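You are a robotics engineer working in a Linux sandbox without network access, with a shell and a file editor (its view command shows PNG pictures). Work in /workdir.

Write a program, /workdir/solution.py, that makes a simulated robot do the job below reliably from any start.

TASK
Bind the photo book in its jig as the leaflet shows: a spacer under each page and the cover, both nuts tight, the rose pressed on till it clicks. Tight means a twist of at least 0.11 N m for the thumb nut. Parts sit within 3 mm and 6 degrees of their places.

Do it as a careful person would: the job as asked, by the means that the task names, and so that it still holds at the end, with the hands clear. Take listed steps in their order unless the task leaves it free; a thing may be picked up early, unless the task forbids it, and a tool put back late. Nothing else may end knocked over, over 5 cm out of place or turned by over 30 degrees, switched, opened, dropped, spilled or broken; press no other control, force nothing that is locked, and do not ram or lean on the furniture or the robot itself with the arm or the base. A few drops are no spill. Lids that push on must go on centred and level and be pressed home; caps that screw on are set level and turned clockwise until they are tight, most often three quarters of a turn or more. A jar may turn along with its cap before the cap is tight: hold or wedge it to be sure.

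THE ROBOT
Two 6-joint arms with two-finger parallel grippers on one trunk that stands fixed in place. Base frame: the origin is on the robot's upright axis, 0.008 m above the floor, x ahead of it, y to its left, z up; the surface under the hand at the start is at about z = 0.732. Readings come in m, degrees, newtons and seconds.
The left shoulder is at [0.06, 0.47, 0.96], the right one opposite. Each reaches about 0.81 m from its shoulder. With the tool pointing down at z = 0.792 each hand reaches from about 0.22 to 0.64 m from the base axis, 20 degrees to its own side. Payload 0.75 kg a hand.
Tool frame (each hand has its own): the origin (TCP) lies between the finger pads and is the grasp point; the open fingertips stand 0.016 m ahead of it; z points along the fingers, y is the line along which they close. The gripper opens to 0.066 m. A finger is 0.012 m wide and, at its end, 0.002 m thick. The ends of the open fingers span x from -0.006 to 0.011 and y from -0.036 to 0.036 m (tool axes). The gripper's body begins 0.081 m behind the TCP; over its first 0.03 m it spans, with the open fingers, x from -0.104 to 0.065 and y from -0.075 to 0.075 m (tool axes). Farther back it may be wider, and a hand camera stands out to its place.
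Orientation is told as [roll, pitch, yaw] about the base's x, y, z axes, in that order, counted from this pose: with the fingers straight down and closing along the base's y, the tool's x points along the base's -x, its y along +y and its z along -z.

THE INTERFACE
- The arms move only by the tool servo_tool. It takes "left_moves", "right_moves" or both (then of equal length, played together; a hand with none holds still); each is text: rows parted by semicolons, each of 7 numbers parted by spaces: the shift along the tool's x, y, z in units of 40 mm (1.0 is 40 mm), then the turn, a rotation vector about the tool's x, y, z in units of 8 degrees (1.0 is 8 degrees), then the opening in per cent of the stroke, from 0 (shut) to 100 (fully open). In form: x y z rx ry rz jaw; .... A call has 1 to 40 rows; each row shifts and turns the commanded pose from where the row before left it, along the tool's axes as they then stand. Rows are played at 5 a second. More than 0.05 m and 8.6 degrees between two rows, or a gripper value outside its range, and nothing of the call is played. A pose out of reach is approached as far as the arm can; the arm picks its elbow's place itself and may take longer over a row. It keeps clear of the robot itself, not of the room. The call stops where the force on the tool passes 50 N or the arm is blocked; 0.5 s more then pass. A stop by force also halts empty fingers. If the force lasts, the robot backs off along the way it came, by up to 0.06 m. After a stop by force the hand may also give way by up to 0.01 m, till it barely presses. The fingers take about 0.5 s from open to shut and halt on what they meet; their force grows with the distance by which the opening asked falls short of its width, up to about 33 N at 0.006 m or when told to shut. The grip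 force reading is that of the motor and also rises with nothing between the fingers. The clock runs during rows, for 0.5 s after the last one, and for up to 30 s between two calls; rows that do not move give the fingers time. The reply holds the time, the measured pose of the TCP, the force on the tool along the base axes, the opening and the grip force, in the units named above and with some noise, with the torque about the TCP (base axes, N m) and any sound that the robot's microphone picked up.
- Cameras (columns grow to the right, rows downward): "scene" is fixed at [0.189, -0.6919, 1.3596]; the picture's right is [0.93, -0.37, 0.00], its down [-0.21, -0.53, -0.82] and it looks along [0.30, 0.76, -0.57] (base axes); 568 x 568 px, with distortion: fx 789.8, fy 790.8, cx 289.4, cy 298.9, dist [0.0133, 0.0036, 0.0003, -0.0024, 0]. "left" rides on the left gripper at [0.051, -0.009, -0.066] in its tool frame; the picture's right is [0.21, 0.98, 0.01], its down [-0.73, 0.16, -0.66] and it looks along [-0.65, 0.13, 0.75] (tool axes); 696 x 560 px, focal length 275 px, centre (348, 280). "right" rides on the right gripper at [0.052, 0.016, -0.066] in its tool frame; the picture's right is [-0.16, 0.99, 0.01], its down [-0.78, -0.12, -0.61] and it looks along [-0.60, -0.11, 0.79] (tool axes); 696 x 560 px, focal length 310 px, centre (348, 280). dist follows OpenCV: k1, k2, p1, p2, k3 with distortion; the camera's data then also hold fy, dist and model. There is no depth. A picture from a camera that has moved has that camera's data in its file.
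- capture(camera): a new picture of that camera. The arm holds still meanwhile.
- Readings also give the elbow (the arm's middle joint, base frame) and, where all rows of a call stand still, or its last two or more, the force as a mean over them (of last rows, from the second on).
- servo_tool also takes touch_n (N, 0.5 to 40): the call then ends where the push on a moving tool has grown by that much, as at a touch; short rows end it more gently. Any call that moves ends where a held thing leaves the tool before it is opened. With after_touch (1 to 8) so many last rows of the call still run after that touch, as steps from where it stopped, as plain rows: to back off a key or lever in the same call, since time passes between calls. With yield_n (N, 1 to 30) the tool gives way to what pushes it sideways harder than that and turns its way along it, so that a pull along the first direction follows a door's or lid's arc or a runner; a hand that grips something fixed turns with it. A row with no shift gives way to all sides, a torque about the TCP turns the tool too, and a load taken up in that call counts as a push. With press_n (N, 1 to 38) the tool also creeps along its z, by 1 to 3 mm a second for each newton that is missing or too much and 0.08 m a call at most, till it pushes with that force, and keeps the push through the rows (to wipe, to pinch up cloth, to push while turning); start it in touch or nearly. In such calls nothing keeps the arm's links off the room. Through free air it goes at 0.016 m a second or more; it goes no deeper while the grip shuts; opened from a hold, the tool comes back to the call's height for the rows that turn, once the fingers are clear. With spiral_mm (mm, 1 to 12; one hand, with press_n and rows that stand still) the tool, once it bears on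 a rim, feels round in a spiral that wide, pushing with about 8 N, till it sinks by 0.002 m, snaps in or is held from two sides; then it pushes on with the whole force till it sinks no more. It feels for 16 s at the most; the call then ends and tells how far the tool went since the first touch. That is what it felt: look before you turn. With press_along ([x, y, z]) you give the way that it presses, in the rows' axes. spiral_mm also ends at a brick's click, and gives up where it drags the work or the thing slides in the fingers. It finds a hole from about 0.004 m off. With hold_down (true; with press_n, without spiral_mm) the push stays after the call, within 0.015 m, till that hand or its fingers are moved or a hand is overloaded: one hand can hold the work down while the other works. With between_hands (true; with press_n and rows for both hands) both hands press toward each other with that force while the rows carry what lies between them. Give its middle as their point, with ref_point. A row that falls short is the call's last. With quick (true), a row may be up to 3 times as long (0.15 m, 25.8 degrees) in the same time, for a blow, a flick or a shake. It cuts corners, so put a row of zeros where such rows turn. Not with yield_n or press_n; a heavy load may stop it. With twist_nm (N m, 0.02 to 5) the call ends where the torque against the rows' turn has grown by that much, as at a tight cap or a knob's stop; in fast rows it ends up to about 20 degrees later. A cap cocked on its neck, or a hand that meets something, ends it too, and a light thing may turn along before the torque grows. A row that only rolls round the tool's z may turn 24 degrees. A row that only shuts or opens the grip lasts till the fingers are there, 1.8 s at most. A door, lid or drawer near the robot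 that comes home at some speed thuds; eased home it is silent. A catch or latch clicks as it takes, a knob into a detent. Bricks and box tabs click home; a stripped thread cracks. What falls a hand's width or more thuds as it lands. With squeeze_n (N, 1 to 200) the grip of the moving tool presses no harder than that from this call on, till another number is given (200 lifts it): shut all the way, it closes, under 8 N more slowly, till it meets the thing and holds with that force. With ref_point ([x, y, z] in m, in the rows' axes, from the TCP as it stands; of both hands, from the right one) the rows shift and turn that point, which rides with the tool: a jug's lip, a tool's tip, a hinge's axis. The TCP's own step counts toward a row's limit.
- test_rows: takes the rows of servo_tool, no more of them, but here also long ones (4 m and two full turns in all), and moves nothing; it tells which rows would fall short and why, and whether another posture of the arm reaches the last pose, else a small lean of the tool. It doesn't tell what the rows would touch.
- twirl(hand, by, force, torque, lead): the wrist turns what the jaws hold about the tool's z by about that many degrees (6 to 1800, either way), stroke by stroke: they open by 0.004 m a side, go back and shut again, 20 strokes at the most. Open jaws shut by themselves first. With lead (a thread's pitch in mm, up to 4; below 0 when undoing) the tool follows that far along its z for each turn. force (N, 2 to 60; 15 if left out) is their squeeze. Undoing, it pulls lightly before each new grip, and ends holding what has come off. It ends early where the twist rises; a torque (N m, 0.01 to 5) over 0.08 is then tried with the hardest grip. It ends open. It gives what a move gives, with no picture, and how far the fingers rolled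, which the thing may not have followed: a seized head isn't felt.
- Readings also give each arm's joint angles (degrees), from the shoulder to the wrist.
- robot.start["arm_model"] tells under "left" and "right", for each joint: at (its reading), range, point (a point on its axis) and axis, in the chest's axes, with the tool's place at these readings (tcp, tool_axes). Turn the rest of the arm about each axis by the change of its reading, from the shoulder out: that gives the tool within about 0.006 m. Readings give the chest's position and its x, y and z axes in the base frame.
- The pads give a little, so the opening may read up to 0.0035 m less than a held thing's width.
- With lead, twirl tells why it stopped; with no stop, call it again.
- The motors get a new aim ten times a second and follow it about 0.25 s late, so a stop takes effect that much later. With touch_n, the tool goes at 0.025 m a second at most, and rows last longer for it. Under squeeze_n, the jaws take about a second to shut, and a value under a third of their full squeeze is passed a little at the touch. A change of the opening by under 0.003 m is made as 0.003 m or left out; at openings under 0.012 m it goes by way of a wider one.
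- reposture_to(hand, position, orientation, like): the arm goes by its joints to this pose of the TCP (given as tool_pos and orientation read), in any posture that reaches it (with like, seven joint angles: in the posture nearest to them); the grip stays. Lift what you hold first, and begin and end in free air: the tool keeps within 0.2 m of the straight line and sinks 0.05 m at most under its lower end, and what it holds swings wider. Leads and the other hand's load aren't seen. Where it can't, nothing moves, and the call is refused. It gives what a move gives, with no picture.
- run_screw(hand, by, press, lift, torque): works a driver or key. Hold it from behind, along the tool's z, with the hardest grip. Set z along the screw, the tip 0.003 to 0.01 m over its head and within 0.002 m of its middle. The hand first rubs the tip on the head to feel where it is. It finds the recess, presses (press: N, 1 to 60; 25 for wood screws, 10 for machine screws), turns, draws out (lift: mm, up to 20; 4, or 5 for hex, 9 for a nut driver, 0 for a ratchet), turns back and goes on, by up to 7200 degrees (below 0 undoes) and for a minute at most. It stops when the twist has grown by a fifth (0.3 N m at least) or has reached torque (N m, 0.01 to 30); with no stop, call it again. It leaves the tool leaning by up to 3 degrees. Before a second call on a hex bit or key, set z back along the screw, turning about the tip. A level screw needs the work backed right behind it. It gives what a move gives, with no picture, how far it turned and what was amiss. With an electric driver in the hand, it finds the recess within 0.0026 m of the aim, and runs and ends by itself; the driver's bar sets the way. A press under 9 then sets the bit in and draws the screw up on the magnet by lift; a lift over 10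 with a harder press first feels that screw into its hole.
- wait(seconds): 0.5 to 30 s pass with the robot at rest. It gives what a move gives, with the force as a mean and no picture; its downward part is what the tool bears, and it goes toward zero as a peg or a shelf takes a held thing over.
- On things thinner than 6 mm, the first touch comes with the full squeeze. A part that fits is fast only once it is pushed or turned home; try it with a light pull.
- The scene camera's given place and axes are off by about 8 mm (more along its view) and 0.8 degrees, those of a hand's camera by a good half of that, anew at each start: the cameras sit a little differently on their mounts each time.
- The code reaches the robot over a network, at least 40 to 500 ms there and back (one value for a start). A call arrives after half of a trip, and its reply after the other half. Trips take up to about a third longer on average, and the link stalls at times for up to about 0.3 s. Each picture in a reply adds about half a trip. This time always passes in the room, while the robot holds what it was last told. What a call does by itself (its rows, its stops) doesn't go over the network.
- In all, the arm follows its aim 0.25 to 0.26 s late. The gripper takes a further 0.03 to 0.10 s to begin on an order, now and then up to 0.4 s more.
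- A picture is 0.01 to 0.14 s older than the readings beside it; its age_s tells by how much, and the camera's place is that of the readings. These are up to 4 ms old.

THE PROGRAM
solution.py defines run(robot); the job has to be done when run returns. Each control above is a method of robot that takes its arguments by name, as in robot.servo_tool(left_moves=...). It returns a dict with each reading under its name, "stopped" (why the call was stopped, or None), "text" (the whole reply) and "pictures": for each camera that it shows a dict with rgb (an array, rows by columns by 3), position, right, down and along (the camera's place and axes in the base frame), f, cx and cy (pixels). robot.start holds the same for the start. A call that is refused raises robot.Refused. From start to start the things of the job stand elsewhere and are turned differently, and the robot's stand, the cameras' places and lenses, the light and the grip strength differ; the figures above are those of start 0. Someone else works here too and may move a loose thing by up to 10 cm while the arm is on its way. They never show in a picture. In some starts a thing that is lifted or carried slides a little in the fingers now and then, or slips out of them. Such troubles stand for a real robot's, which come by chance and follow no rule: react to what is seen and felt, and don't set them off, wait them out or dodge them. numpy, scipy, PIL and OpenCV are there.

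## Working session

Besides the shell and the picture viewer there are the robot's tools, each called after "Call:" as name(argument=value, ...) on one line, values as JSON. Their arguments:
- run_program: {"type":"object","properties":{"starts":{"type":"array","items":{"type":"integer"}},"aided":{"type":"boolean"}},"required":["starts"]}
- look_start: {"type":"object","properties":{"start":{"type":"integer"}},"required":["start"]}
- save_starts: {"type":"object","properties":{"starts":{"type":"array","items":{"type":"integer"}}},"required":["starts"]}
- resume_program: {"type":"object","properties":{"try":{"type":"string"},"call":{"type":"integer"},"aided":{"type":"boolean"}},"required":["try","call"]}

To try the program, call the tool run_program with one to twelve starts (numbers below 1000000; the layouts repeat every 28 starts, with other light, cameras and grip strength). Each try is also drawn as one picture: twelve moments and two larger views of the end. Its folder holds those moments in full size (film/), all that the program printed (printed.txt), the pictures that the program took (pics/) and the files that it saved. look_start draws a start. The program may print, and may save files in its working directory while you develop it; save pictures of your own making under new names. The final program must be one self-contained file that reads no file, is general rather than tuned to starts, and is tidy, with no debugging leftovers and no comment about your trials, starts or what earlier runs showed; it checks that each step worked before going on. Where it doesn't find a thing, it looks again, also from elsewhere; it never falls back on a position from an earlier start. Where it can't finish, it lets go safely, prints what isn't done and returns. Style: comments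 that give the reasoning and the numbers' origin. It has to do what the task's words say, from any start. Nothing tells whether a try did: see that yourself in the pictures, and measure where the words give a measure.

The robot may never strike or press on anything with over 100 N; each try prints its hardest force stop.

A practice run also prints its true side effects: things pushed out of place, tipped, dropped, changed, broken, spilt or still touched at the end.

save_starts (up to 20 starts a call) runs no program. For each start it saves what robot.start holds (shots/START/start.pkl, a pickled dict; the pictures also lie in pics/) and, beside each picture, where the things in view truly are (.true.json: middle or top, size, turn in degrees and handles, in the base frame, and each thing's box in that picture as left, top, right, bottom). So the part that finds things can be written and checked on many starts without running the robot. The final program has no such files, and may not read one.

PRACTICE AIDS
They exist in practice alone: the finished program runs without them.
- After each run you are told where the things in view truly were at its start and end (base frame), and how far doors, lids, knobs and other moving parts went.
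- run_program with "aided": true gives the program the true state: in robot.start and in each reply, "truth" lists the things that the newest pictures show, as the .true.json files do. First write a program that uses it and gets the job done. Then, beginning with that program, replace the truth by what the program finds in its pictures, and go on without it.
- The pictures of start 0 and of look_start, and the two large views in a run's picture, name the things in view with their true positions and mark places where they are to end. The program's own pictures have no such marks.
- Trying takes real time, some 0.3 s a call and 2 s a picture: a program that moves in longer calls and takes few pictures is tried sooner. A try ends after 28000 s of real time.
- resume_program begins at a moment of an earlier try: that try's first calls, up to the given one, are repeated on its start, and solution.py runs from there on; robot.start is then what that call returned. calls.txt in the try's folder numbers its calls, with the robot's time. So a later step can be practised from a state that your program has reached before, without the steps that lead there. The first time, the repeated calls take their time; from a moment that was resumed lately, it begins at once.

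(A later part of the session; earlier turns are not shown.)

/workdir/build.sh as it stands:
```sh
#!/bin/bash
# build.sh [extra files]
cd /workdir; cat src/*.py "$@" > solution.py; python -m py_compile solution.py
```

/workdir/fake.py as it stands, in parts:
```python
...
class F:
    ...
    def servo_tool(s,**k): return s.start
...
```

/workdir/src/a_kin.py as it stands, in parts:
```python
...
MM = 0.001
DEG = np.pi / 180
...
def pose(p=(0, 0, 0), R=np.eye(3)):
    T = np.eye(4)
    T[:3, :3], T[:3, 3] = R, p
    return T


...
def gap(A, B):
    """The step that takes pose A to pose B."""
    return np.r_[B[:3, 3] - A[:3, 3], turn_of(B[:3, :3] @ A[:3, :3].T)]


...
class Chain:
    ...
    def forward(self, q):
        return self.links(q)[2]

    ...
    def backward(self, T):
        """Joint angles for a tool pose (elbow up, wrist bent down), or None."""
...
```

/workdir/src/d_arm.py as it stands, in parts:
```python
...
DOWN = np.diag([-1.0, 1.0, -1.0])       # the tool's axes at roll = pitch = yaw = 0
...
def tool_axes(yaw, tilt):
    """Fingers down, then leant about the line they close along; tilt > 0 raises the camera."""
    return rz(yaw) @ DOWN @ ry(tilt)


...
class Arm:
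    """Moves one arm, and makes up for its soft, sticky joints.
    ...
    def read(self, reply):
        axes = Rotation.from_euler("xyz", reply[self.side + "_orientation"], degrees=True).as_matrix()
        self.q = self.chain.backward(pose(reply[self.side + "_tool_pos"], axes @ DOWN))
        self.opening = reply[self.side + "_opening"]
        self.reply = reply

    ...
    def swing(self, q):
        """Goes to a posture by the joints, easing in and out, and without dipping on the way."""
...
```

```bash
cd /workdir; ls runs; cat $(ls -d runs/* | tail -1)/printed.txt | head -68
```

```text
003_start0
004_start0
005_start0
006_start0
swing err [-1.71 -0.26 -3.5 ] [-0.42  0.51 -0.2 ] eq [ 0.12  0.31 -0.   -0.23  0.15  0.56] lag [-0.27  0.35  0.    0.23 -0.15 -0.18] [0 1 0 0 1 1]
down err [0.59 0.74 1.5 ] [ 0.  -0.   0.2] eq [ 0.    0.08 -0.49 -0.15  0.44  0.09] lag [-0.27  0.27  0.68  0.2  -0.45 -0.09] [0 1 1 1 0 0]
 settle err [ 0.69 -0.06  0.6 ] [ 0.29  0.18 -0.1 ] eq [-0.15  0.04 -0.1   0.42  0.13 -0.22] lag [-0.12 -0.04  0.78 -0.23 -0.58  0.13] [0 0 1 1 0 0]
 settle err [ 0.09 -0.56 -1.2 ] [ 0.19  0.18 -0.2 ] eq [-0.12  0.06  0.21  0.43 -0.18 -0.24] lag [ 0.12 -0.1   0.56 -0.2  -0.4   0.06] [1 0 1 0 0 1]
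 settle err [0.19 1.44 2.1 ] [ 0.  -0.   0.1] eq [ 0.1   0.02 -0.49 -0.22  0.4   0.33] lag [ 0.02 -0.12  0.49  0.02 -0.54 -0.27] [1 0 0 0 1 1]
 settle err [-0.81  0.14 -1.1 ] [-0.2   0.08 -0.05] eq [ 0.11  0.07  0.03 -0.21 -0.03  0.28] lag [-0.22 -0.19  0.54 -0.02 -0.37 -0.16] [0 0 1 1 0 0]
 settle err [-0.11 -0.36 -0.9 ] [-0.2   0.08 -0.15] eq [ 0.03  0.07 -0.01 -0.23  0.    0.33] lag [-0.25 -0.26  0.5   0.22 -0.54 -0.49] [0 0 0 1 1 0]
 sink err [-0.21 -1.66 -0.1 ] [0.09 0.18 0.  ] eq [-0.19 -0.16  0.37  0.33  0.02 -0.38] lag [-0.07  0.43  0.16 -0.11 -0.39 -0.11] [0 1 1 1 0 0]
 sink err [-1.21 -1.46 -1.6 ] [-0.01  0.35  0.  ] eq [-0.11 -0.03  0.41  0.32  0.02 -0.29] lag [ 0.13  0.45  0.1  -0.3  -0.42  0.02] [1 1 0 0 0 1]
 sink err [-2.01 -1.16 -2.6 ] [-0.41  0.25  0.15] eq [ 0.08  0.06  0.3  -0.24  0.07  0.08] lag [ 0.05  0.4  -0.2  -0.06 -0.48 -0.06] [1 1 0 0 0 1]
 sink err [2.29 1.94 1.6 ] [ 0.22 -0.43 -0.15] eq [ 0.06  0.14 -0.55 -0.13 -0.17  0.22] lag [-0.13  0.26  0.34  0.02 -0.31 -0.33] [0 1 0 1 0 0]
swing err [ -0.99  -1.03 -10.02] [-0.72  0.67  0.2 ] eq [ 0.    1.2  -0.47 -0.22  0.27  0.03] lag [-0.13 -1.46  0.64  0.24 -0.58 -0.1 ] [0 0 1 1 0 1]
down err [ 0.11 -0.63 -1.42] [-0.    0.09 -0.45] eq [-0.03  0.01  0.3   0.09 -0.38  0.23] lag [-0.1   0.24  0.34  0.15 -0.2  -0.32] [0 1 1 1 0 0]
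 settle err [-1.89  0.17 -1.02] [-0.5  -0.02  0.3 ] eq [ 0.24  0.02  0.   -0.62  0.17  0.36] lag [-0.03  0.22  0.19  0.28 -0.21 -0.68] [1 1 0 0 1 0]
 settle err [-0.49  2.07  2.18] [ 0.2  -0.08  0.35] eq [ 0.13 -0.02 -0.36  0.09  0.29 -0.14] lag [-0.23 -1.44  0.55  0.06 -0.48 -0.54] [0 0 0 1 0 0]
 settle err [1.51 1.17 0.88] [ 0.31 -0.16 -0.1 ] eq [-0.04  0.12 -0.31  0.21 -0.1  -0.1 ] lag [-0.19  0.11  0.65  0.07 -0.38  0.01] [0 1 1 0 0 1]
 settle err [ 0.11  0.17 -0.72] [ 0.09  0.18 -0.1 ] eq [-0.04  0.15 -0.1   0.21  0.04 -0.02] lag [ 0.02 -1.58  0.75 -0.14 -0.25  0.03] [1 0 1 0 1 1]
 settle err [ 0.01  0.07 -0.72] [ 0.09  0.18 -0.1 ] eq [-0.04  0.12 -0.04  0.22  0.02 -0.05] lag [ 0.06 -1.7   0.79 -0.36 -0.4   0.08] [1 0 1 0 0 1]
 sink err [-0.39 -1.23 -0.22] [-0.2  -0.09  0.45] eq [-0.06 -0.07  0.11 -0.16  0.2  -0.39] lag [ 0.12  0.18  0.67 -0.2  -0.6  -0.15] [1 1 1 0 0 0]
 sink err [-0.99 -1.03 -1.02] [-0.21  0.25  0.05] eq [-0.02  0.    0.14 -0.07  0.19  0.06] lag [ 0.15  0.18  0.41  0.13 -0.78  0.02] [1 1 0 1 0 1]
 sink err [0.61 0.77 0.88] [ 0.2  -0.08  0.05] eq [-0.02  0.03 -0.18  0.17  0.02 -0.16] lag [ 0.16  0.14  0.58 -0.04 -0.81  0.01] [1 1 0 1 0 0]
 sink err [1.41 0.27 1.08] [ 0.01 -0.35 -0.4 ] eq [ 0.04 -0.13  0.03 -0.28 -0.41  0.44] lag [ 0.12  0.28  0.64  0.08 -0.4  -0.43] [1 1 1 0 0 0]
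swing err [-3.23 -1.89 -2.48] [-0.11  0.26 -0.45] eq [ 0.08 -0.37  1.23  0.33 -0.73  0.01] lag [-0.27  0.65 -0.65 -0.25  0.47  0.01] [0 1 0 0 1 1]
down err [ 2.47 -0.49 -0.68] [-0.41  0.42 -0.65] eq [-0.12  0.43 -0.86 -0.77  0.55  1.41] lag [-0.16  0.22  0.21  0.4  -0.92 -0.65] [0 1 0 1 0 0]
 settle err [ 1.57  1.91 -1.68] [ 0.11 -0.34 -0.  ] eq [ 0.1   0.44 -0.46  0.03 -0.35 -0.09] lag [ 0.17 -1.5   0.91  0.37 -0.57 -0.56] [1 0 1 1 0 0]
 settle err [-2.63 -2.09 -2.18] [-0.32  0.51  0.1 ] eq [-0.04 -0.05  0.49 -0.    0.22 -0.03] lag [-0.12 -1.44  0.42 -0.25  0.26  0.04] [0 0 1 0 1 1]
 settle err [ 0.57 -0.39 -0.48] [ 0.01 -0.17 -0.  ] eq [-0.04  0.02  0.07  0.02 -0.2  -0.17] lag [ 0.21  0.2   0.13 -0.27 -0.37  0.22] [1 1 0 0 0 1]
 settle err [-1.23 -0.29  0.52] [-0.21  0.25  0.35] eq [ 0.02 -0.04 -0.12 -0.26  0.55  0.1 ] lag [ 0.19 -1.41  0.26 -0.01 -0.29  0.12] [1 0 0 0 1 1]
 settle err [-1.03  0.41  0.02] [-0.01  0.26  0.25] eq [ 0.03  0.07 -0.15  0.06  0.39 -0.07] lag [-0.15  0.13  0.57  0.32 -0.76 -0.49] [0 1 1 1 0 0]
 sink err [ 1.57 -0.19  0.92] [ 0.21 -0.25 -0.25] eq [-0.1  -0.1   0.07  0.18 -0.31 -0.11] lag [-0.04  0.23  0.5   0.14 -0.45 -0.37] [0 1 1 1 0 0]
 sink err [0.47 0.11 1.02] [ 0.21 -0.17  0.1 ] eq [-0.06 -0.11  0.06  0.24 -0.07 -0.37] lag [ 0.24  0.33  0.19 -0.24 -0.22  0.  ] [1 1 0 0 1 0]
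 sink err [ 0.07 -0.19  1.62] [ 0.2  -0.08  0.15] eq [-0.08 -0.21  0.13  0.25  0.06 -0.39] lag [ 0.32  0.54  0.06 -0.49 -0.51  0.51] [1 1 0 0 0 1]
 sink err [-1.23 -0.19 -1.78] [-0.3   0.08  0.15] eq [ 0.12  0.12  0.05 -0.3   0.01  0.16] lag [ 0.2   0.42  0.01 -0.2  -0.53  0.35] [1 1 0 0 0 1]
swing err [-1.7  -1.42 -0.77] [-0.3   0.08 -0.05] eq [ 0.08 -0.22  0.49 -0.25 -0.12  0.24] lag [ 0.23  0.64 -0.47 -0.02 -0.4   0.11] [1 1 0 0 0 1]
down err [-0.2   0.18  0.23] [-0.11  0.17 -0.3 ] eq [ 0.06 -0.02 -0.05 -0.21  0.06  0.59] lag [-0.1   0.66 -0.42  0.35 -0.46 -0.33] [0 1 0 1 0 0]
 settle err [0.   0.78 0.13] [ 0.4   0.1  -0.05] eq [-0.05  0.05  0.04  0.69 -0.09 -0.52] lag [-0.05  0.62  0.29 -0.34 -0.37  0.19] [0 1 1 1 0 0]
 settle err [-0.6   0.38  0.53] [-0.01  0.43 -0.05] eq [-0.01  0.06 -0.24  0.01  0.49  0.31] lag [ 0.24 -1.22 -0.18 -0.03 -0.33 -0.21] [1 0 0 0 1 1]
 settle err [-0.4   0.08  0.53] [-0.    0.09  0.05] eq [ 0.01 -0.06 -0.01 -0.01  0.14  0.04] lag [ 0.23 -1.16  0.3  -0.02 -0.51  0.14] [1 0 1 0 0 0]
 settle err [-0.6  -0.72 -1.17] [-0.2  -0.01  0.3 ] eq [-0.    0.07  0.05 -0.16  0.1  -0.19] lag [-0.05  0.55  0.25 -0.18 -0.61  0.33] [0 1 1 1 0 0]
 settle err [ 1.9  -0.32 -0.27] [ 0.13 -0.69  0.5 ] eq [-0.11  0.06 -0.02  0.08 -0.34 -0.96] lag [ 0.07 -1.22 -0.16 -0.27 -0.27  0.75] [0 0 0 1 0 1]
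 sink err [-2.   -1.92 -2.57] [-0.31  0.51 -0.4 ] eq [ 0.   -0.    0.49 -0.   -0.08  0.42] lag [ 0.23  0.55 -0.24 -0.26 -0.25  0.33] [1 1 1 1 1 1]
 sink err [-1.9  -0.82 -1.37] [-0.01  0.26  0.25] eq [-0.02 -0.    0.33  0.37  0.09 -0.51] lag [ 0.24  0.55 -0.49 -0.63 -0.35  0.84] [1 1 0 1 0 0]
 sink err [1.7  1.98 0.73] [ 0.31 -0.16 -0.2 ] eq [ 0.02  0.19 -0.43  0.18 -0.13  0.06] lag [ 0.22  0.36 -0.06 -0.21 -0.22  0.27] [1 1 0 0 0 1]
 sink err [2.2  2.28 2.93] [ 0.6  -0.07 -0.45] eq [-0.06 -0.03 -0.39  0.51 -0.08  0.06] lag [ 0.12  0.39  0.14 -0.72 -0.14  0.77] [0 1 1 0 0 0]
swing err [-0.11 -0.27  0.54] [-0.29 -0.36  0.6 ] eq [ 0.06 -0.05 -0.12 -0.48  0.21 -0.25] lag [ 0.06  0.45  0.27 -0.15 -0.35  0.52] [0 1 1 1 0 1]
down err [-1.01 -1.07 -1.26] [-0.1 -0.   0.3] eq [-0.03 -0.04  0.32  0.08 -0.05 -0.45] lag [ 0.09  0.49 -0.06 -0.23 -0.3   0.6 ] [0 1 1 1 0 0]
 settle err [-0.91  0.23 -0.16] [0.09 0.35 0.2 ] eq [-0.04  0.1  -0.13  0.28  0.4  -0.21] lag [ 0.39  0.39 -0.44 -0.64 -0.01  0.73] [1 1 0 0 1 1]
 settle err [0.49 0.23 0.44] [-0.1 -0.   0.2] eq [-0.01  0.11 -0.36 -0.22  0.34  0.07] lag [ 0.4  -1.16  0.3  -0.41 -0.64  0.66] [1 0 1 0 0 1]
 settle err [ 0.59 -0.27 -0.86] [-0.1   0.08 -0.25] eq [-0.03  0.13 -0.11 -0.14 -0.02  0.32] lag [ 0.42 -1.29  0.42 -0.09 -0.61  0.27] [1 0 1 1 0 0]
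 settle err [-2.11 -0.57 -1.56] [-0.12  0.52  0.1 ] eq [ 0.01  0.07  0.17  0.18  0.31 -0.04] lag [ 0.42 -1.36  0.25 -0.28 -0.32  0.31] [1 0 1 1 1 0]
 settle err [1.39 0.83 1.04] [ 0.1  0.  -0.2] eq [-0.03  0.12 -0.42 -0.06  0.14  0.32] lag [ 0.11 -1.47 -0.02 -0.35 -0.76  0.34] [0 0 0 0 0 1]
 sink err [1.29 1.23 0.24] [ 0.21 -0.25 -0.25] eq [ 0.04  0.09 -0.16  0.09 -0.36  0.09] lag [ 0.37  0.3   0.4  -0.37 -0.4   0.23] [1 1 1 1 0 0]
 sink err [-1.11 -0.97 -1.26] [ 0.1  -0.08  0.15] eq [-0.03 -0.14  0.61  0.4  -0.39 -0.67] lag [ 0.15  0.44 -0.21 -0.77  0.08  0.89] [0 1 1 1 1 0]
 sink err [-2.41 -0.17 -0.06] [-0.    0.09  0.15] eq [ 0.12 -0.28  0.57  0.19 -0.15 -0.24] lag [ 0.25  0.72 -0.58 -0.54  0.23  0.58] [1 1 0 0 1 1]
 sink err [-0.31  0.73 -1.56] [-0.01  0.17 -0.3 ] eq [ 0.08  0.21 -0.07  0.06 -0.16  0.32] lag [ 0.06  0.51 -0.51 -0.6  -0.24  0.26] [0 1 0 0 0 1]
jaw err [ 0.49  0.23 -1.76] [-0.19 -0.18 -0.2 ] eq [ 0.1   0.19 -0.06 -0.31 -0.34  0.34] lag [ 0.05  0.53 -0.52 -0.23 -0.06  0.24] [0 1 0 0 0 1]
jaw err [ 0.59  0.33 -2.16] [-0.2  -0.09 -0.15] eq [ 0.08  0.31 -0.21 -0.29 -0.21  0.32] lag [ 0.07  0.41 -0.37 -0.25 -0.19  0.26] [0 1 0 0 0 1]
jaw err [ 0.89  0.53 -1.76] [-0.19 -0.18 -0.2 ] eq [ 0.1   0.28 -0.24 -0.36 -0.26  0.41] lag [ 0.05  0.44 -0.34 -0.18 -0.14  0.17] [0 1 0 0 0 1]
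jaw err [ 0.89  0.53 -1.76] [-0.19 -0.27 -0.05] eq [ 0.1   0.28 -0.24 -0.36 -0.26  0.24] lag [ 0.05  0.44 -0.34 -0.18 -0.14  0.34] [0 1 0 0 0 1]
jaw err [ 1.59  1.03 -1.76] [-0.09 -0.35 -0.2 ] eq [ 0.1   0.34 -0.34 -0.3  -0.41  0.29] lag [ 0.05  0.37 -0.25 -0.24  0.01  0.28] [0 1 0 0 0 1]
jaw err [ 1.59  1.03 -1.76] [-0.08 -0.44 -0.15] eq [ 0.11  0.32 -0.29 -0.31 -0.49  0.21] lag [ 0.04  0.4  -0.3  -0.24  0.09  0.37] [0 1 0 0 0 1]
still err [ 1.59  1.03 -1.76] [-0.08 -0.44 -0.15] eq [ 0.11  0.32 -0.29 -0.31 -0.49  0.21] lag [ 0.04  0.4  -0.3  -0.24  0.09  0.37] [0 1 0 0 0 1]
still err [ 1.59  1.03 -1.76] [-0.08 -0.44 -0.15] eq [ 0.11  0.32 -0.29 -0.31 -0.49  0.21] lag [ 0.04  0.4  -0.3  -0.24  0.09  0.37] [0 1 0 0 0 1]
still err [ 1.59  1.03 -1.76] [-0.08 -0.44 -0.15] eq [ 0.11  0.32 -0.29 -0.31 -0.49  0.21] lag [ 0.04  0.4  -0.3  -0.24  0.09  0.37] [0 1 0 0 0 1]
still err [ 1.59  1.03 -1.76] [-0.08 -0.44 -0.15] eq [ 0.11  0.32 -0.29 -0.31 -0.49  0.21] lag [ 0.04  0.4  -0.3  -0.24  0.09  0.37] [0 1 0 0 0 1]
j 0 1 0.24846958877451134 [ 0.11  0.32 -0.29 -0.31 -0.49  0.21]
j 0 1 0.34846958877451145 [ 0.18  0.34 -0.21 -0.29 -0.65  0.31]
j 0 1 0.4484695887745116 [ 0.42  0.31 -0.06 -0.35 -0.69  0.6 ]
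```

```bash
cd /workdir; sed -n 66,124p runs/006_start0/printed.txt; cat stiff.py | head -20; grep -E "tiny|slow" runs/005_start0/printed.txt | cut -c1-70
```

```text
j 0 1 0.24846958877451134 [ 0.11  0.32 -0.29 -0.31 -0.49  0.21]
j 0 1 0.34846958877451145 [ 0.18  0.34 -0.21 -0.29 -0.65  0.31]
j 0 1 0.4484695887745116 [ 0.42  0.31 -0.06 -0.35 -0.69  0.6 ]
j 0 1 0.5484695887745118 [ 0.58  0.33 -0.07 -0.38 -0.41  0.67]
j 0 1 0.6484695887745119 [ 0.74  0.31 -0.02 -0.36 -0.47  0.7 ]
j 0 1 0.748469588774512 [ 0.82  0.32 -0.04 -0.37 -0.45  0.69]
j 0 1 0.8484695887745122 [ 1.03  0.32  0.27 -0.43 -0.92  0.88]
j 0 1 0.9484695887745123 [ 1.26  0.29  0.63 -0.52 -1.15  1.01]
j 0 -1 0.8484695887745122 [ 1.26  0.29  0.63 -0.52 -1.15  1.01]
j 0 -1 0.748469588774512 [ 1.26  0.29  0.63 -0.52 -1.16  0.84]
j 0 -1 0.6484695887745119 [ 1.12  0.35  0.55 -0.51 -1.07  0.54]
j 0 -1 0.5484695887745118 [ 0.8   0.35  0.55 -0.31 -0.95  0.12]
j 0 -1 0.4484695887745116 [ 0.69  0.34  0.59 -0.29 -0.97  0.27]
j 0 -1 0.34846958877451145 [ 0.49  0.35  0.27 -0.37 -0.84  0.44]
j 0 -1 0.24846958877451134 [ 0.32  0.29  0.17 -0.35 -0.79  0.26]
j 0 -1 0.1484695887745112 [ 0.13  0.28  0.19 -0.28 -0.66 -0.05]
j 1 1 1.0670467101196661 [ 0.1   0.33  0.23  0.09 -0.68 -0.03]
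j 1 1 1.4170467101196635 [ 0.09  0.95 -0.15 -0.25 -0.57  0.11]
j 1 1 1.7670467101196607 [ 0.11  1.17 -0.02 -0.27 -0.31  0.18]
j 1 1 2.117046710119658 [ 0.13  1.44 -0.16 -0.19 -0.38  0.  ]
j 1 1 2.4670467101196554 [ 0.12  1.81 -0.23 -0.18 -0.32  0.48]
j 1 1 2.817046710119653 [ 0.14  2.2  -0.23 -0.45 -0.4   0.64]
j 1 1 3.16704671011965 [ 0.15  2.67 -0.82 -0.32 -0.15  0.25]
j 1 1 3.517046710119647 [ 0.16  2.76 -0.8  -0.13 -0.27 -0.1 ]
j 1 -1 3.16704671011965 [ 0.21  2.81 -0.96 -0.46 -0.1   0.13]
j 1 -1 2.817046710119653 [ 0.2   2.77 -0.9  -0.41 -0.02  0.08]
j 1 -1 2.4670467101196554 [ 0.19  2.79 -0.93 -0.41 -0.01  0.08]
j 1 -1 2.117046710119658 [ 0.19  2.78 -0.86 -0.26 -0.13  0.03]
j 1 -1 1.7670467101196607 [ 0.21  2.65 -0.51 -0.1  -0.59 -0.4 ]
j 1 -1 1.4170467101196635 [ 0.21  2.48 -0.39 -0.11 -0.14 -0.21]
j 1 -1 1.0670467101196661 [ 0.19  2.45 -0.55 -0.32 -0.26  0.17]
j 1 -1 0.7170467101196689 [ 0.2   2.01 -0.54 -0.54 -0.22  0.51]
j 2 1 -0.3332485590576462 [ 0.14  2.   -0.49 -0.53 -0.27  0.52]
j 2 1 -0.08324855905764904 [ 0.16  1.98 -0.   -0.38 -0.59  0.16]
j 2 1 0.16675144094234812 [ 0.16  1.85  0.37 -0.41 -0.86  0.44]
j 2 1 0.4167514409423453 [ 0.14  1.74  0.67  0.09 -0.77 -0.02]
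j 2 1 0.6667514409423425 [ 0.15  1.78  0.6   0.21 -0.77 -0.08]
j 2 1 0.9167514409423396 [ 0.25  1.77  0.76  0.09 -1.06  0.12]
j 2 1 1.1667514409423367 [ 0.32  1.49  1.4   0.14 -1.05  0.36]
j 2 1 1.416751440942334 [ 0.32  1.5   1.38  0.16 -0.99  0.44]
j 2 -1 1.1667514409423367 [ 0.35  1.48  1.41  0.01 -1.03  0.66]
j 2 -1 0.9167514409423396 [ 0.32  1.51  1.33  0.13 -0.96  0.3 ]
j 2 -1 0.6667514409423425 [ 0.33  1.41  1.26  0.13 -0.94  0.38]
j 2 -1 0.4167514409423453 [ 0.17  1.46  0.97  0.04 -0.58  0.22]
j 2 -1 0.16675144094234812 [ 0.17  1.45  0.24 -0.07 -0.3   0.14]
j 2 -1 -0.08324855905764904 [ 0.18  1.46  0.2  -0.05 -0.54  0.24]
j 2 -1 -0.3332485590576462 [ 0.16  1.45 -0.06 -0.18 -0.26  0.5 ]
j 2 -1 -0.5832485590576434 [ 0.07  1.45 -0.34 -0.05 -0.04  0.27]
j 3 1 -0.34236313974086635 [ 0.11  1.45 -0.38 -0.22  0.    0.43]
j 3 1 -0.14236313974086606 [ 0.09  1.46 -0.38 -0.13 -0.17  0.44]
j 3 1 0.05763686025913422 [ 0.1   1.43 -0.33 -0.13 -0.24  0.53]
j 3 1 0.2576368602591345 [ 0.09  1.44 -0.23  0.89 -0.51 -0.08]
j 3 1 0.4576368602591348 [ 0.07  1.45 -0.21  0.93 -0.48 -0.06]
j 3 1 0.657636860259135 [ 0.07  1.48 -0.26  0.92 -0.46 -0.04]
j 3 1 0.8576368602591353 [ 0.05  1.46 -0.25  1.21 -0.45 -0.  ]
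j 3 1 1.0576368602591355 [ 0.04  1.49 -0.3   1.22 -0.38  0.08]
j 3 -1 0.8576368602591353 [ 0.06  1.44 -0.17  1.26 -0.51  0.12]
j 3 -1 0.657636860259135 [ 0.06  1.44 -0.17  1.26 -0.51  0.12]
j 3 -1 0.4576368602591348 [ 0.04  1.46 -0.22  0.89 -0.25  0.29]
from kin import *
import sys
np.set_printoptions(suppress=True,linewidth=220,precision=2)
side='right'
def frames(q):
    A=rz(q[0]);B=A@ry(q[1]+KINK);e=sh(side)+B[:,2]*UP;Cc=A@ry(q[1]+q[2]-np.pi/2);w=e+Cc[:,0]*FORE;D=Cc@rx(q[3]);R=D@ry(q[4])@rx(q[5])@FL
    return [sh(side),sh(side),e,w,w,w],[A[:,2],A[:,1],A[:,1],Cc[:,0],D[:,1],R[:,2]],R
def jac(q):
    P,Ax,R=frames(q);p=P[3]+R[:,2]*HAND
    return np.array([np.r_[np.cross(a,p-o),a] for o,a in zip(P,Ax)]).T
L=[l for l in pickle.load(open('runs/004_start0/log.pkl','rb')) if l[0]=='go' and l[1]==side]
C=np.array([ik(side,l[2],l[3]) for l in L]);M=np.array([ik(side,np.array(l[4][side+'_tool_pos']),ori(l[4][side+'_orientation'])) for l in L])
T=np.array([jac(q).T@np.r_[l[4][side+'_contact_force'],l[4][side+'_torque']] for q,l in zip(M,L)])
for j in range(6):
    e=(M-C)[:,j];k=np.polyfit(e,T[:,j],1);k2=np.polyfit(T[:,j],e,1);print(j,k,1/k2[0],np.degrees(k2[1]).round(2),np.corrcoef(e,T[:,j])[0,1].round(2),'tau range',np.percentile(T[:,j],[2,50,98]))
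for j in range(6):
    s=slice(2+20*j,22+20*j);print(j,'e  ',np.degrees(M-C)[s,j]);print('  tau',T[s,j])
s=slice(102,122);print(np.degrees(M-C)[s,:3].T);print(T[s,:3].T)
tiny [ 2.3 -1.5  1.1]
tiny [ 2.1 -1.5  1.1]
tiny [ 1.9 -1.5  1.1]
tiny [ 1.7 -1.5  1.1]
tiny [ 1.5 -1.5  1.1]
tiny [ 1.3 -1.5  1.1]
tiny [ 1.1 -1.5  1.1]
tiny [ 1.6 -1.   1.7]
tiny [ 1.4 -1.   1.5]
tiny [ 1.2 -1.   1.5]
tiny [ 1.  -1.   1.5]
tiny [ 1.4 -0.1  2.4]
tiny [ 1.2 -0.1  2.4]
tiny [ 1.  -0.1  2.4]
tiny [1.2 0.4 2.5]
tiny [1.  0.4 2.5]
tiny [0.8 0.4 2.5]
tiny [0.6 0.4 2.5]
tiny [0.4 0.4 2.5]
tiny [0.2 0.4 2.5]
slow [1.2 0.4 2.5]
slow [2.4 0.4 2.4]
slow [2.9 0.2 1.6]
slow [3.9 0.2 1.6]
slow [ 3.2 -0.4 -1.1]
slow [ 4.2 -0.4 -1.1]
slow [ 3.7 -1.  -3.9]
slow [ 4.7 -0.9 -4. ]
slow [ 4.4 -0.7 -5.3]
slow [ 4.1 -1.6 -7.7]
slow [ 3.5 -1.9 -9.7]
slow [  2.7  -2.2 -11.8]
slow [  3.7  -2.2 -11.8]
slow [  4.   -2.5 -13. ]
slow [  3.9  -3.4 -13.9]
slow [  4.4  -3.2 -13.8]
slow [  3.6  -3.1 -14. ]
slow [  4.   -3.  -13.9]
slow [  3.6  -2.7 -13.3]
slow [  4.6  -2.7 -13.3]
```

```bash
cd /workdir; python stiff.py
```

```text
0 [21.67  0.1 ] 9797.82178522956 0.02 0.05 tau range [-1.21  0.07  1.47]
1 [37.62 -0.31] 456.8842362812763 0.38 0.29 tau range [-1.89 -0.09  1.96]
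2 [185.3    1.77] 1273.3294266863825 -0.49 0.38 tau range [-3.98  0.37  4.05]
3 [ 8.39 -0.  ] 382.54206524154216 -0.01 0.15 tau range [-0.38  0.    0.36]
4 [100.22  -0.38] 1219.0102485501438 0.35 0.29 tau range [-3.05  0.4   3.  ]
5 [ 6.64 -0.  ] 34.01137181999197 0.06 0.44 tau range [-0.1   0.02  0.09]
0 e   [-0.02 -0.1  -0.04 -0.17 -0.14  0.01  0.13  0.27  0.16  0.28  0.15  0.23  0.23  0.23  0.15 -0.   -0.15 -0.08 -0.14 -0.13]
  tau [ 0.76  0.2   0.87  0.99  0.59  1.3   0.64 -0.08  0.54  0.45  0.48  1.11  0.52  0.81  0.93  0.78  0.65  0.04  0.37  1.24]
1 e   [-0.19 -0.27 -0.41 -0.21 -0.11  0.14  0.41  0.64  0.87  1.16  1.33  1.6   1.73  1.72  1.53  1.26  0.99  0.79  0.56  0.35]
  tau [-1.45 -0.35 -2.6  -1.26  0.43 -0.42  1.44  1.61  0.31 -0.16  1.89  0.83  1.9   2.67 -0.27  1.15 -0.3   0.16  0.25  0.31]
2 e   [-0.78 -0.77 -1.05 -0.54 -0.72 -0.7  -0.36 -0.21 -0.34  0.17 -0.5  -0.34 -0.28  0.13 -0.44 -0.62 -0.7  -0.56 -0.57 -0.99]
  tau [-2.15 -2.45  0.17 -2.99 -2.6   3.68  1.49 -0.27  3.83  2.85  3.98 -0.6   4.19  3.22  3.71 -2.06  3.66 -2.32 -2.46 -0.09]
3 e   [-0.14 -0.55 -0.32 -0.19  0.02  0.43 -0.05  0.06  0.09  0.16  0.13  0.05  0.45  0.15  0.04 -0.18 -0.1  -0.14 -0.41 -0.32]
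  tau [ 0.05 -0.16 -0.12  0.08  0.03 -0.03  0.06  0.18 -0.15  0.43  0.25  0.23  0.47 -0.08 -0.05 -0.02  0.1   0.13  0.04  0.07]
4 e   [-0.02 -0.05  0.24 -0.07 -0.18  0.22  0.4   0.72  0.63  0.53  0.76  0.7   1.    0.72  0.84  0.42  0.09  0.51  0.29 -0.1 ]
  tau [-0.41 -0.37  1.42  0.07 -1.6   0.78 -0.39  0.88  0.86 -0.14  2.99  0.53  0.88  0.76  0.07  0.96 -0.48  2.52 -0.39 -1.67]
5 e   [-0.1  -0.29 -0.17 -0.35  0.29  0.2   0.6   0.41  0.46  0.61  0.48  0.6   0.23  0.54  0.28 -0.13 -0.13 -0.11 -0.39 -0.33]
  tau [-0.09 -0.08  0.05 -0.12  0.01  0.04  0.08  0.07  0.08  0.06  0.05  0.07  0.07  0.02  0.02  0.01  0.03 -0.08 -0.09 -0.04]
[[ 0.05  0.04  0.04  0.04  0.03  0.05  0.04  0.06  0.06  0.07  0.02  0.06  0.05  0.03  0.02  0.05  0.03  0.04  0.05  0.03]
 [ 0.38  0.37  0.37  0.32  0.37  0.36  0.39  0.35  0.36  0.34  0.34  0.29  0.27  0.31  0.36  0.34  0.34  0.35  0.34  0.4 ]
 [-0.48 -0.42 -0.42 -0.36 -0.46 -0.47 -0.52 -0.45 -0.47 -0.43 -0.43 -0.36 -0.29 -0.59 -0.57 -0.41 -0.4  -0.5  -0.49 -0.45]]
[[ 0.13  0.13  0.14  0.99  0.93 -0.05 -0.48  0.03 -0.36 -0.16  0.74  0.07 -0.01  0.22 -0.78 -0.51  0.46  1.59  0.5  -0.79]
 [-0.82 -0.48  0.2   1.37  0.94  0.5  -0.36  0.06  0.42 -0.34 -0.09 -0.54  0.29 -0.07 -1.6  -1.88  0.99  1.64 -0.54 -1.84]
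 [-1.12 -0.84  1.01  3.84  2.81  0.65  0.29  0.43  0.68  0.31  1.04 -0.08  0.43  0.77 -2.41 -3.02  1.54  3.8  -0.12 -3.25]]
```

```bash
cd /workdir; cat > e3.py <<'E'
import pickle
def run(robot):
    np.set_printoptions(suppress=True,linewidth=200,precision=2)
    a=Arm(robot,'right');c=a.chain;LOG=[]
    T=pose([.47,-.04,.83],tool_axes(-88*DEG,30*DEG));q0=c.backward(T)
    def rep(tag): 
        e=gap(T,a.T);print(tag,e[:3]/MM,e[3:]/DEG,'q',(a.q-q0)/DEG,a.reply['t']);LOG.append((tag,a.reply))
    def raw(tag,rows,**k):
        a.read(robot.servo_tool(right_moves=rows,**k));rep(tag)
    a.swing(q0);rep('at')
    for k in range(5):
        raw('B','0 0 -.5 0 0 0 100');raw('A','0 0 .5 0 0 0 100')
    for k in range(4):
        raw('B10',';'.join(['0 0 -.05 0 0 0 100']*10));raw('A10',';'.join(['0 0 .05 0 0 0 100']*10))
    for k in range(4): raw('eps',';'.join(['0 0 .0001 0 0 0 100;0 0 -.0001 0 0 0 100']*5))
    for k in range(4): raw('eps2',';'.join(['0 0 .003 0 0 0 100;0 0 -.003 0 0 0 100']*5))
    for k in range(4): raw('eps3',';'.join(['0 0 0 0 0 .02 100;0 0 0 0 0 -.02 100']*5))
    for k in range(6): raw('jaw','0 0 0 0 0 0 %d'%(90 if k%2==0 else 100))
    for k in range(24): raw('roll','0 0 0 0 0 .0125 100')
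    for k in range(8): raw('roll5','0 0 0 0 0 -.5 100')
    for k in range(24): raw('y','0 .0075 0 0 0 0 100')
    for k in range(12): raw('ytouch','0 .0075 0 0 0 0 100',touch_n=40)
    for k in range(12): raw('yquick','0 .0075 0 0 0 0 100',quick=True)
    for k in range(12): raw('yyield','0 .0075 0 0 0 0 100',yield_n=30)
    for k in range(16):
        U=c.forward(q0+[k*.05*DEG,0,0,0,0,0])
        try:
            a.read(robot.reposture_to(hand='right',position=U[:3,3].tolist(),orientation=Rotation.from_matrix(U[:3,:3]@DOWN).as_euler('xyz',degrees=True).tolist()));rep('repo')
        except robot.Refused as e: print(e)
    print(a.reply['text'])
    pickle.dump(LOG,open('log.pkl','wb'))
    print('\n'*1500)
E
./build.sh e3.py
```

```text
(no output)
```

Call:
run_program(starts=[0], aided=true)

```text
start 0: the program ran to its end; ended at 204 s after 145 calls; force stops 0; side effects: none; picture: runs/007_start0/film.png
truly, at the start (base frame, m): spacer strip middle [0.301, 0.062, 0.733], turned 2.0 degrees; book page middle [0.51, -0.247, 0.745], turned 68.0 degrees; spacer strip middle [0.308, -0.004, 0.744], turned -2.0 degrees; book page middle [0.31, 0.158, 0.744], turned 93.0 degrees; spacer strip middle [0.306, -0.039, 0.744], turned 10.0 degrees; book page middle [0.402, 0.159, 0.744], turned -105.0 degrees; spacer strip middle [0.303, -0.063, 0.744], turned 1.0 degrees; book page middle [0.44, -0.195, 0.745], turned 86.0 degrees; spacer strip middle [0.316, -0.11, 0.744], turned 16.0 degrees; book cover middle [0.508, 0.168, 0.742], turned -8.0 degrees; thumb nut middle [0.596, -0.052, 0.737], turned -133.0 degrees; thumb nut middle [0.621, -0.22, 0.737], turned -175.0 degrees; rose button middle [0.574, -0.007, 0.739], turned -81.0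 degrees; rose pot middle [0.457, 0.376, 0.746], turned -96.0 degrees; rose pot middle [0.398, 0.32, 0.746], turned -50.0 degrees; chimney middle [0.419, 0.402, 0.748], turned -111.0 degrees
truly, at the end (base frame, m): spacer strip middle [0.301, 0.062, 0.733], turned 2.0 degrees; book page middle [0.51, -0.247, 0.745], turned 68.0 degrees; spacer strip middle [0.308, -0.004, 0.744], turned -2.0 degrees; book page middle [0.31, 0.158, 0.744], turned 93.0 degrees; spacer strip middle [0.306, -0.039, 0.744], turned 10.0 degrees; book page middle [0.402, 0.159, 0.744], turned -105.0 degrees; spacer strip middle [0.303, -0.063, 0.744], turned 1.0 degrees; book page middle [0.44, -0.195, 0.745], turned 86.0 degrees; spacer strip middle [0.316, -0.11, 0.744], turned 16.0 degrees; book cover middle [0.508, 0.168, 0.742], turned -8.0 degrees; thumb nut middle [0.596, -0.052, 0.737], turned -133.0 degrees; thumb nut middle [0.621, -0.22, 0.737], turned -175.0 degrees; rose button middle [0.574, -0.007, 0.739], turned -81.0 degrees; book back board middle [0.479, -0.033, 0.753], turned -86.0 degrees; board rest middle [0.315, -0.059, 0.737], turned 6.0 degrees; board rest middle [0.473, -0.224, 0.737], turned -126.0 degrees
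2.16  0.28 -0.16  0.02  0.09] 200.8
repo [ -8.8  -1.3 -23.9] [-1.66  1.87  0.47] q [ 0.48  2.16  0.28 -0.16  0.02  0.09] 202.0
repo [ -9.7  -0.4 -23.7] [-1.66  1.87  0.57] q [ 0.6   2.15  0.27 -0.18  0.03  0.14] 203.1
repo [ -9.8  -0.3 -23.7] [-1.66  1.87  0.57] q [ 0.62  2.14  0.28 -0.18  0.02  0.15] 204.2
t: 204.2
left_tool_pos: [0.4721, 0.3347, 0.9642]
left_orientation: [0.4, 1.1, -0.2]
left_contact_force: [-4.1, 1.7, -1.4]
left_torque: [-0.03, -0.28, 0.01]
left_opening: 0.066
left_grip_force: 0.0
left_joint angles: [18.2, 17.1, 0.0, 85.5, 0.0, 78.6, 18.0]
left_elbow: [0.198, 0.4252, 1.2288]
right_tool_pos: [0.4602, -0.0403, 0.8063]
right_orientation: [-2.2, 28.4, -88.5]
right_contact_force: [8.4, 6.9, -6.4]
right_torque: [0.11, 0.03, -0.04]
right_opening: 0.066
right_grip_force: 0.0
right_joint angles: [39.2, 47.8, 0.0, 69.1, 31.0, 51.0, 109.9]
right_elbow: [0.263, -0.3039, 1.117]
chest position: [0.0001, -0.0, 0.96]
chest axes: [[1.0, 0.0, 0.0], [0.0, 1.0, 0.0], [0.0, 0.0, 1.0]]
```

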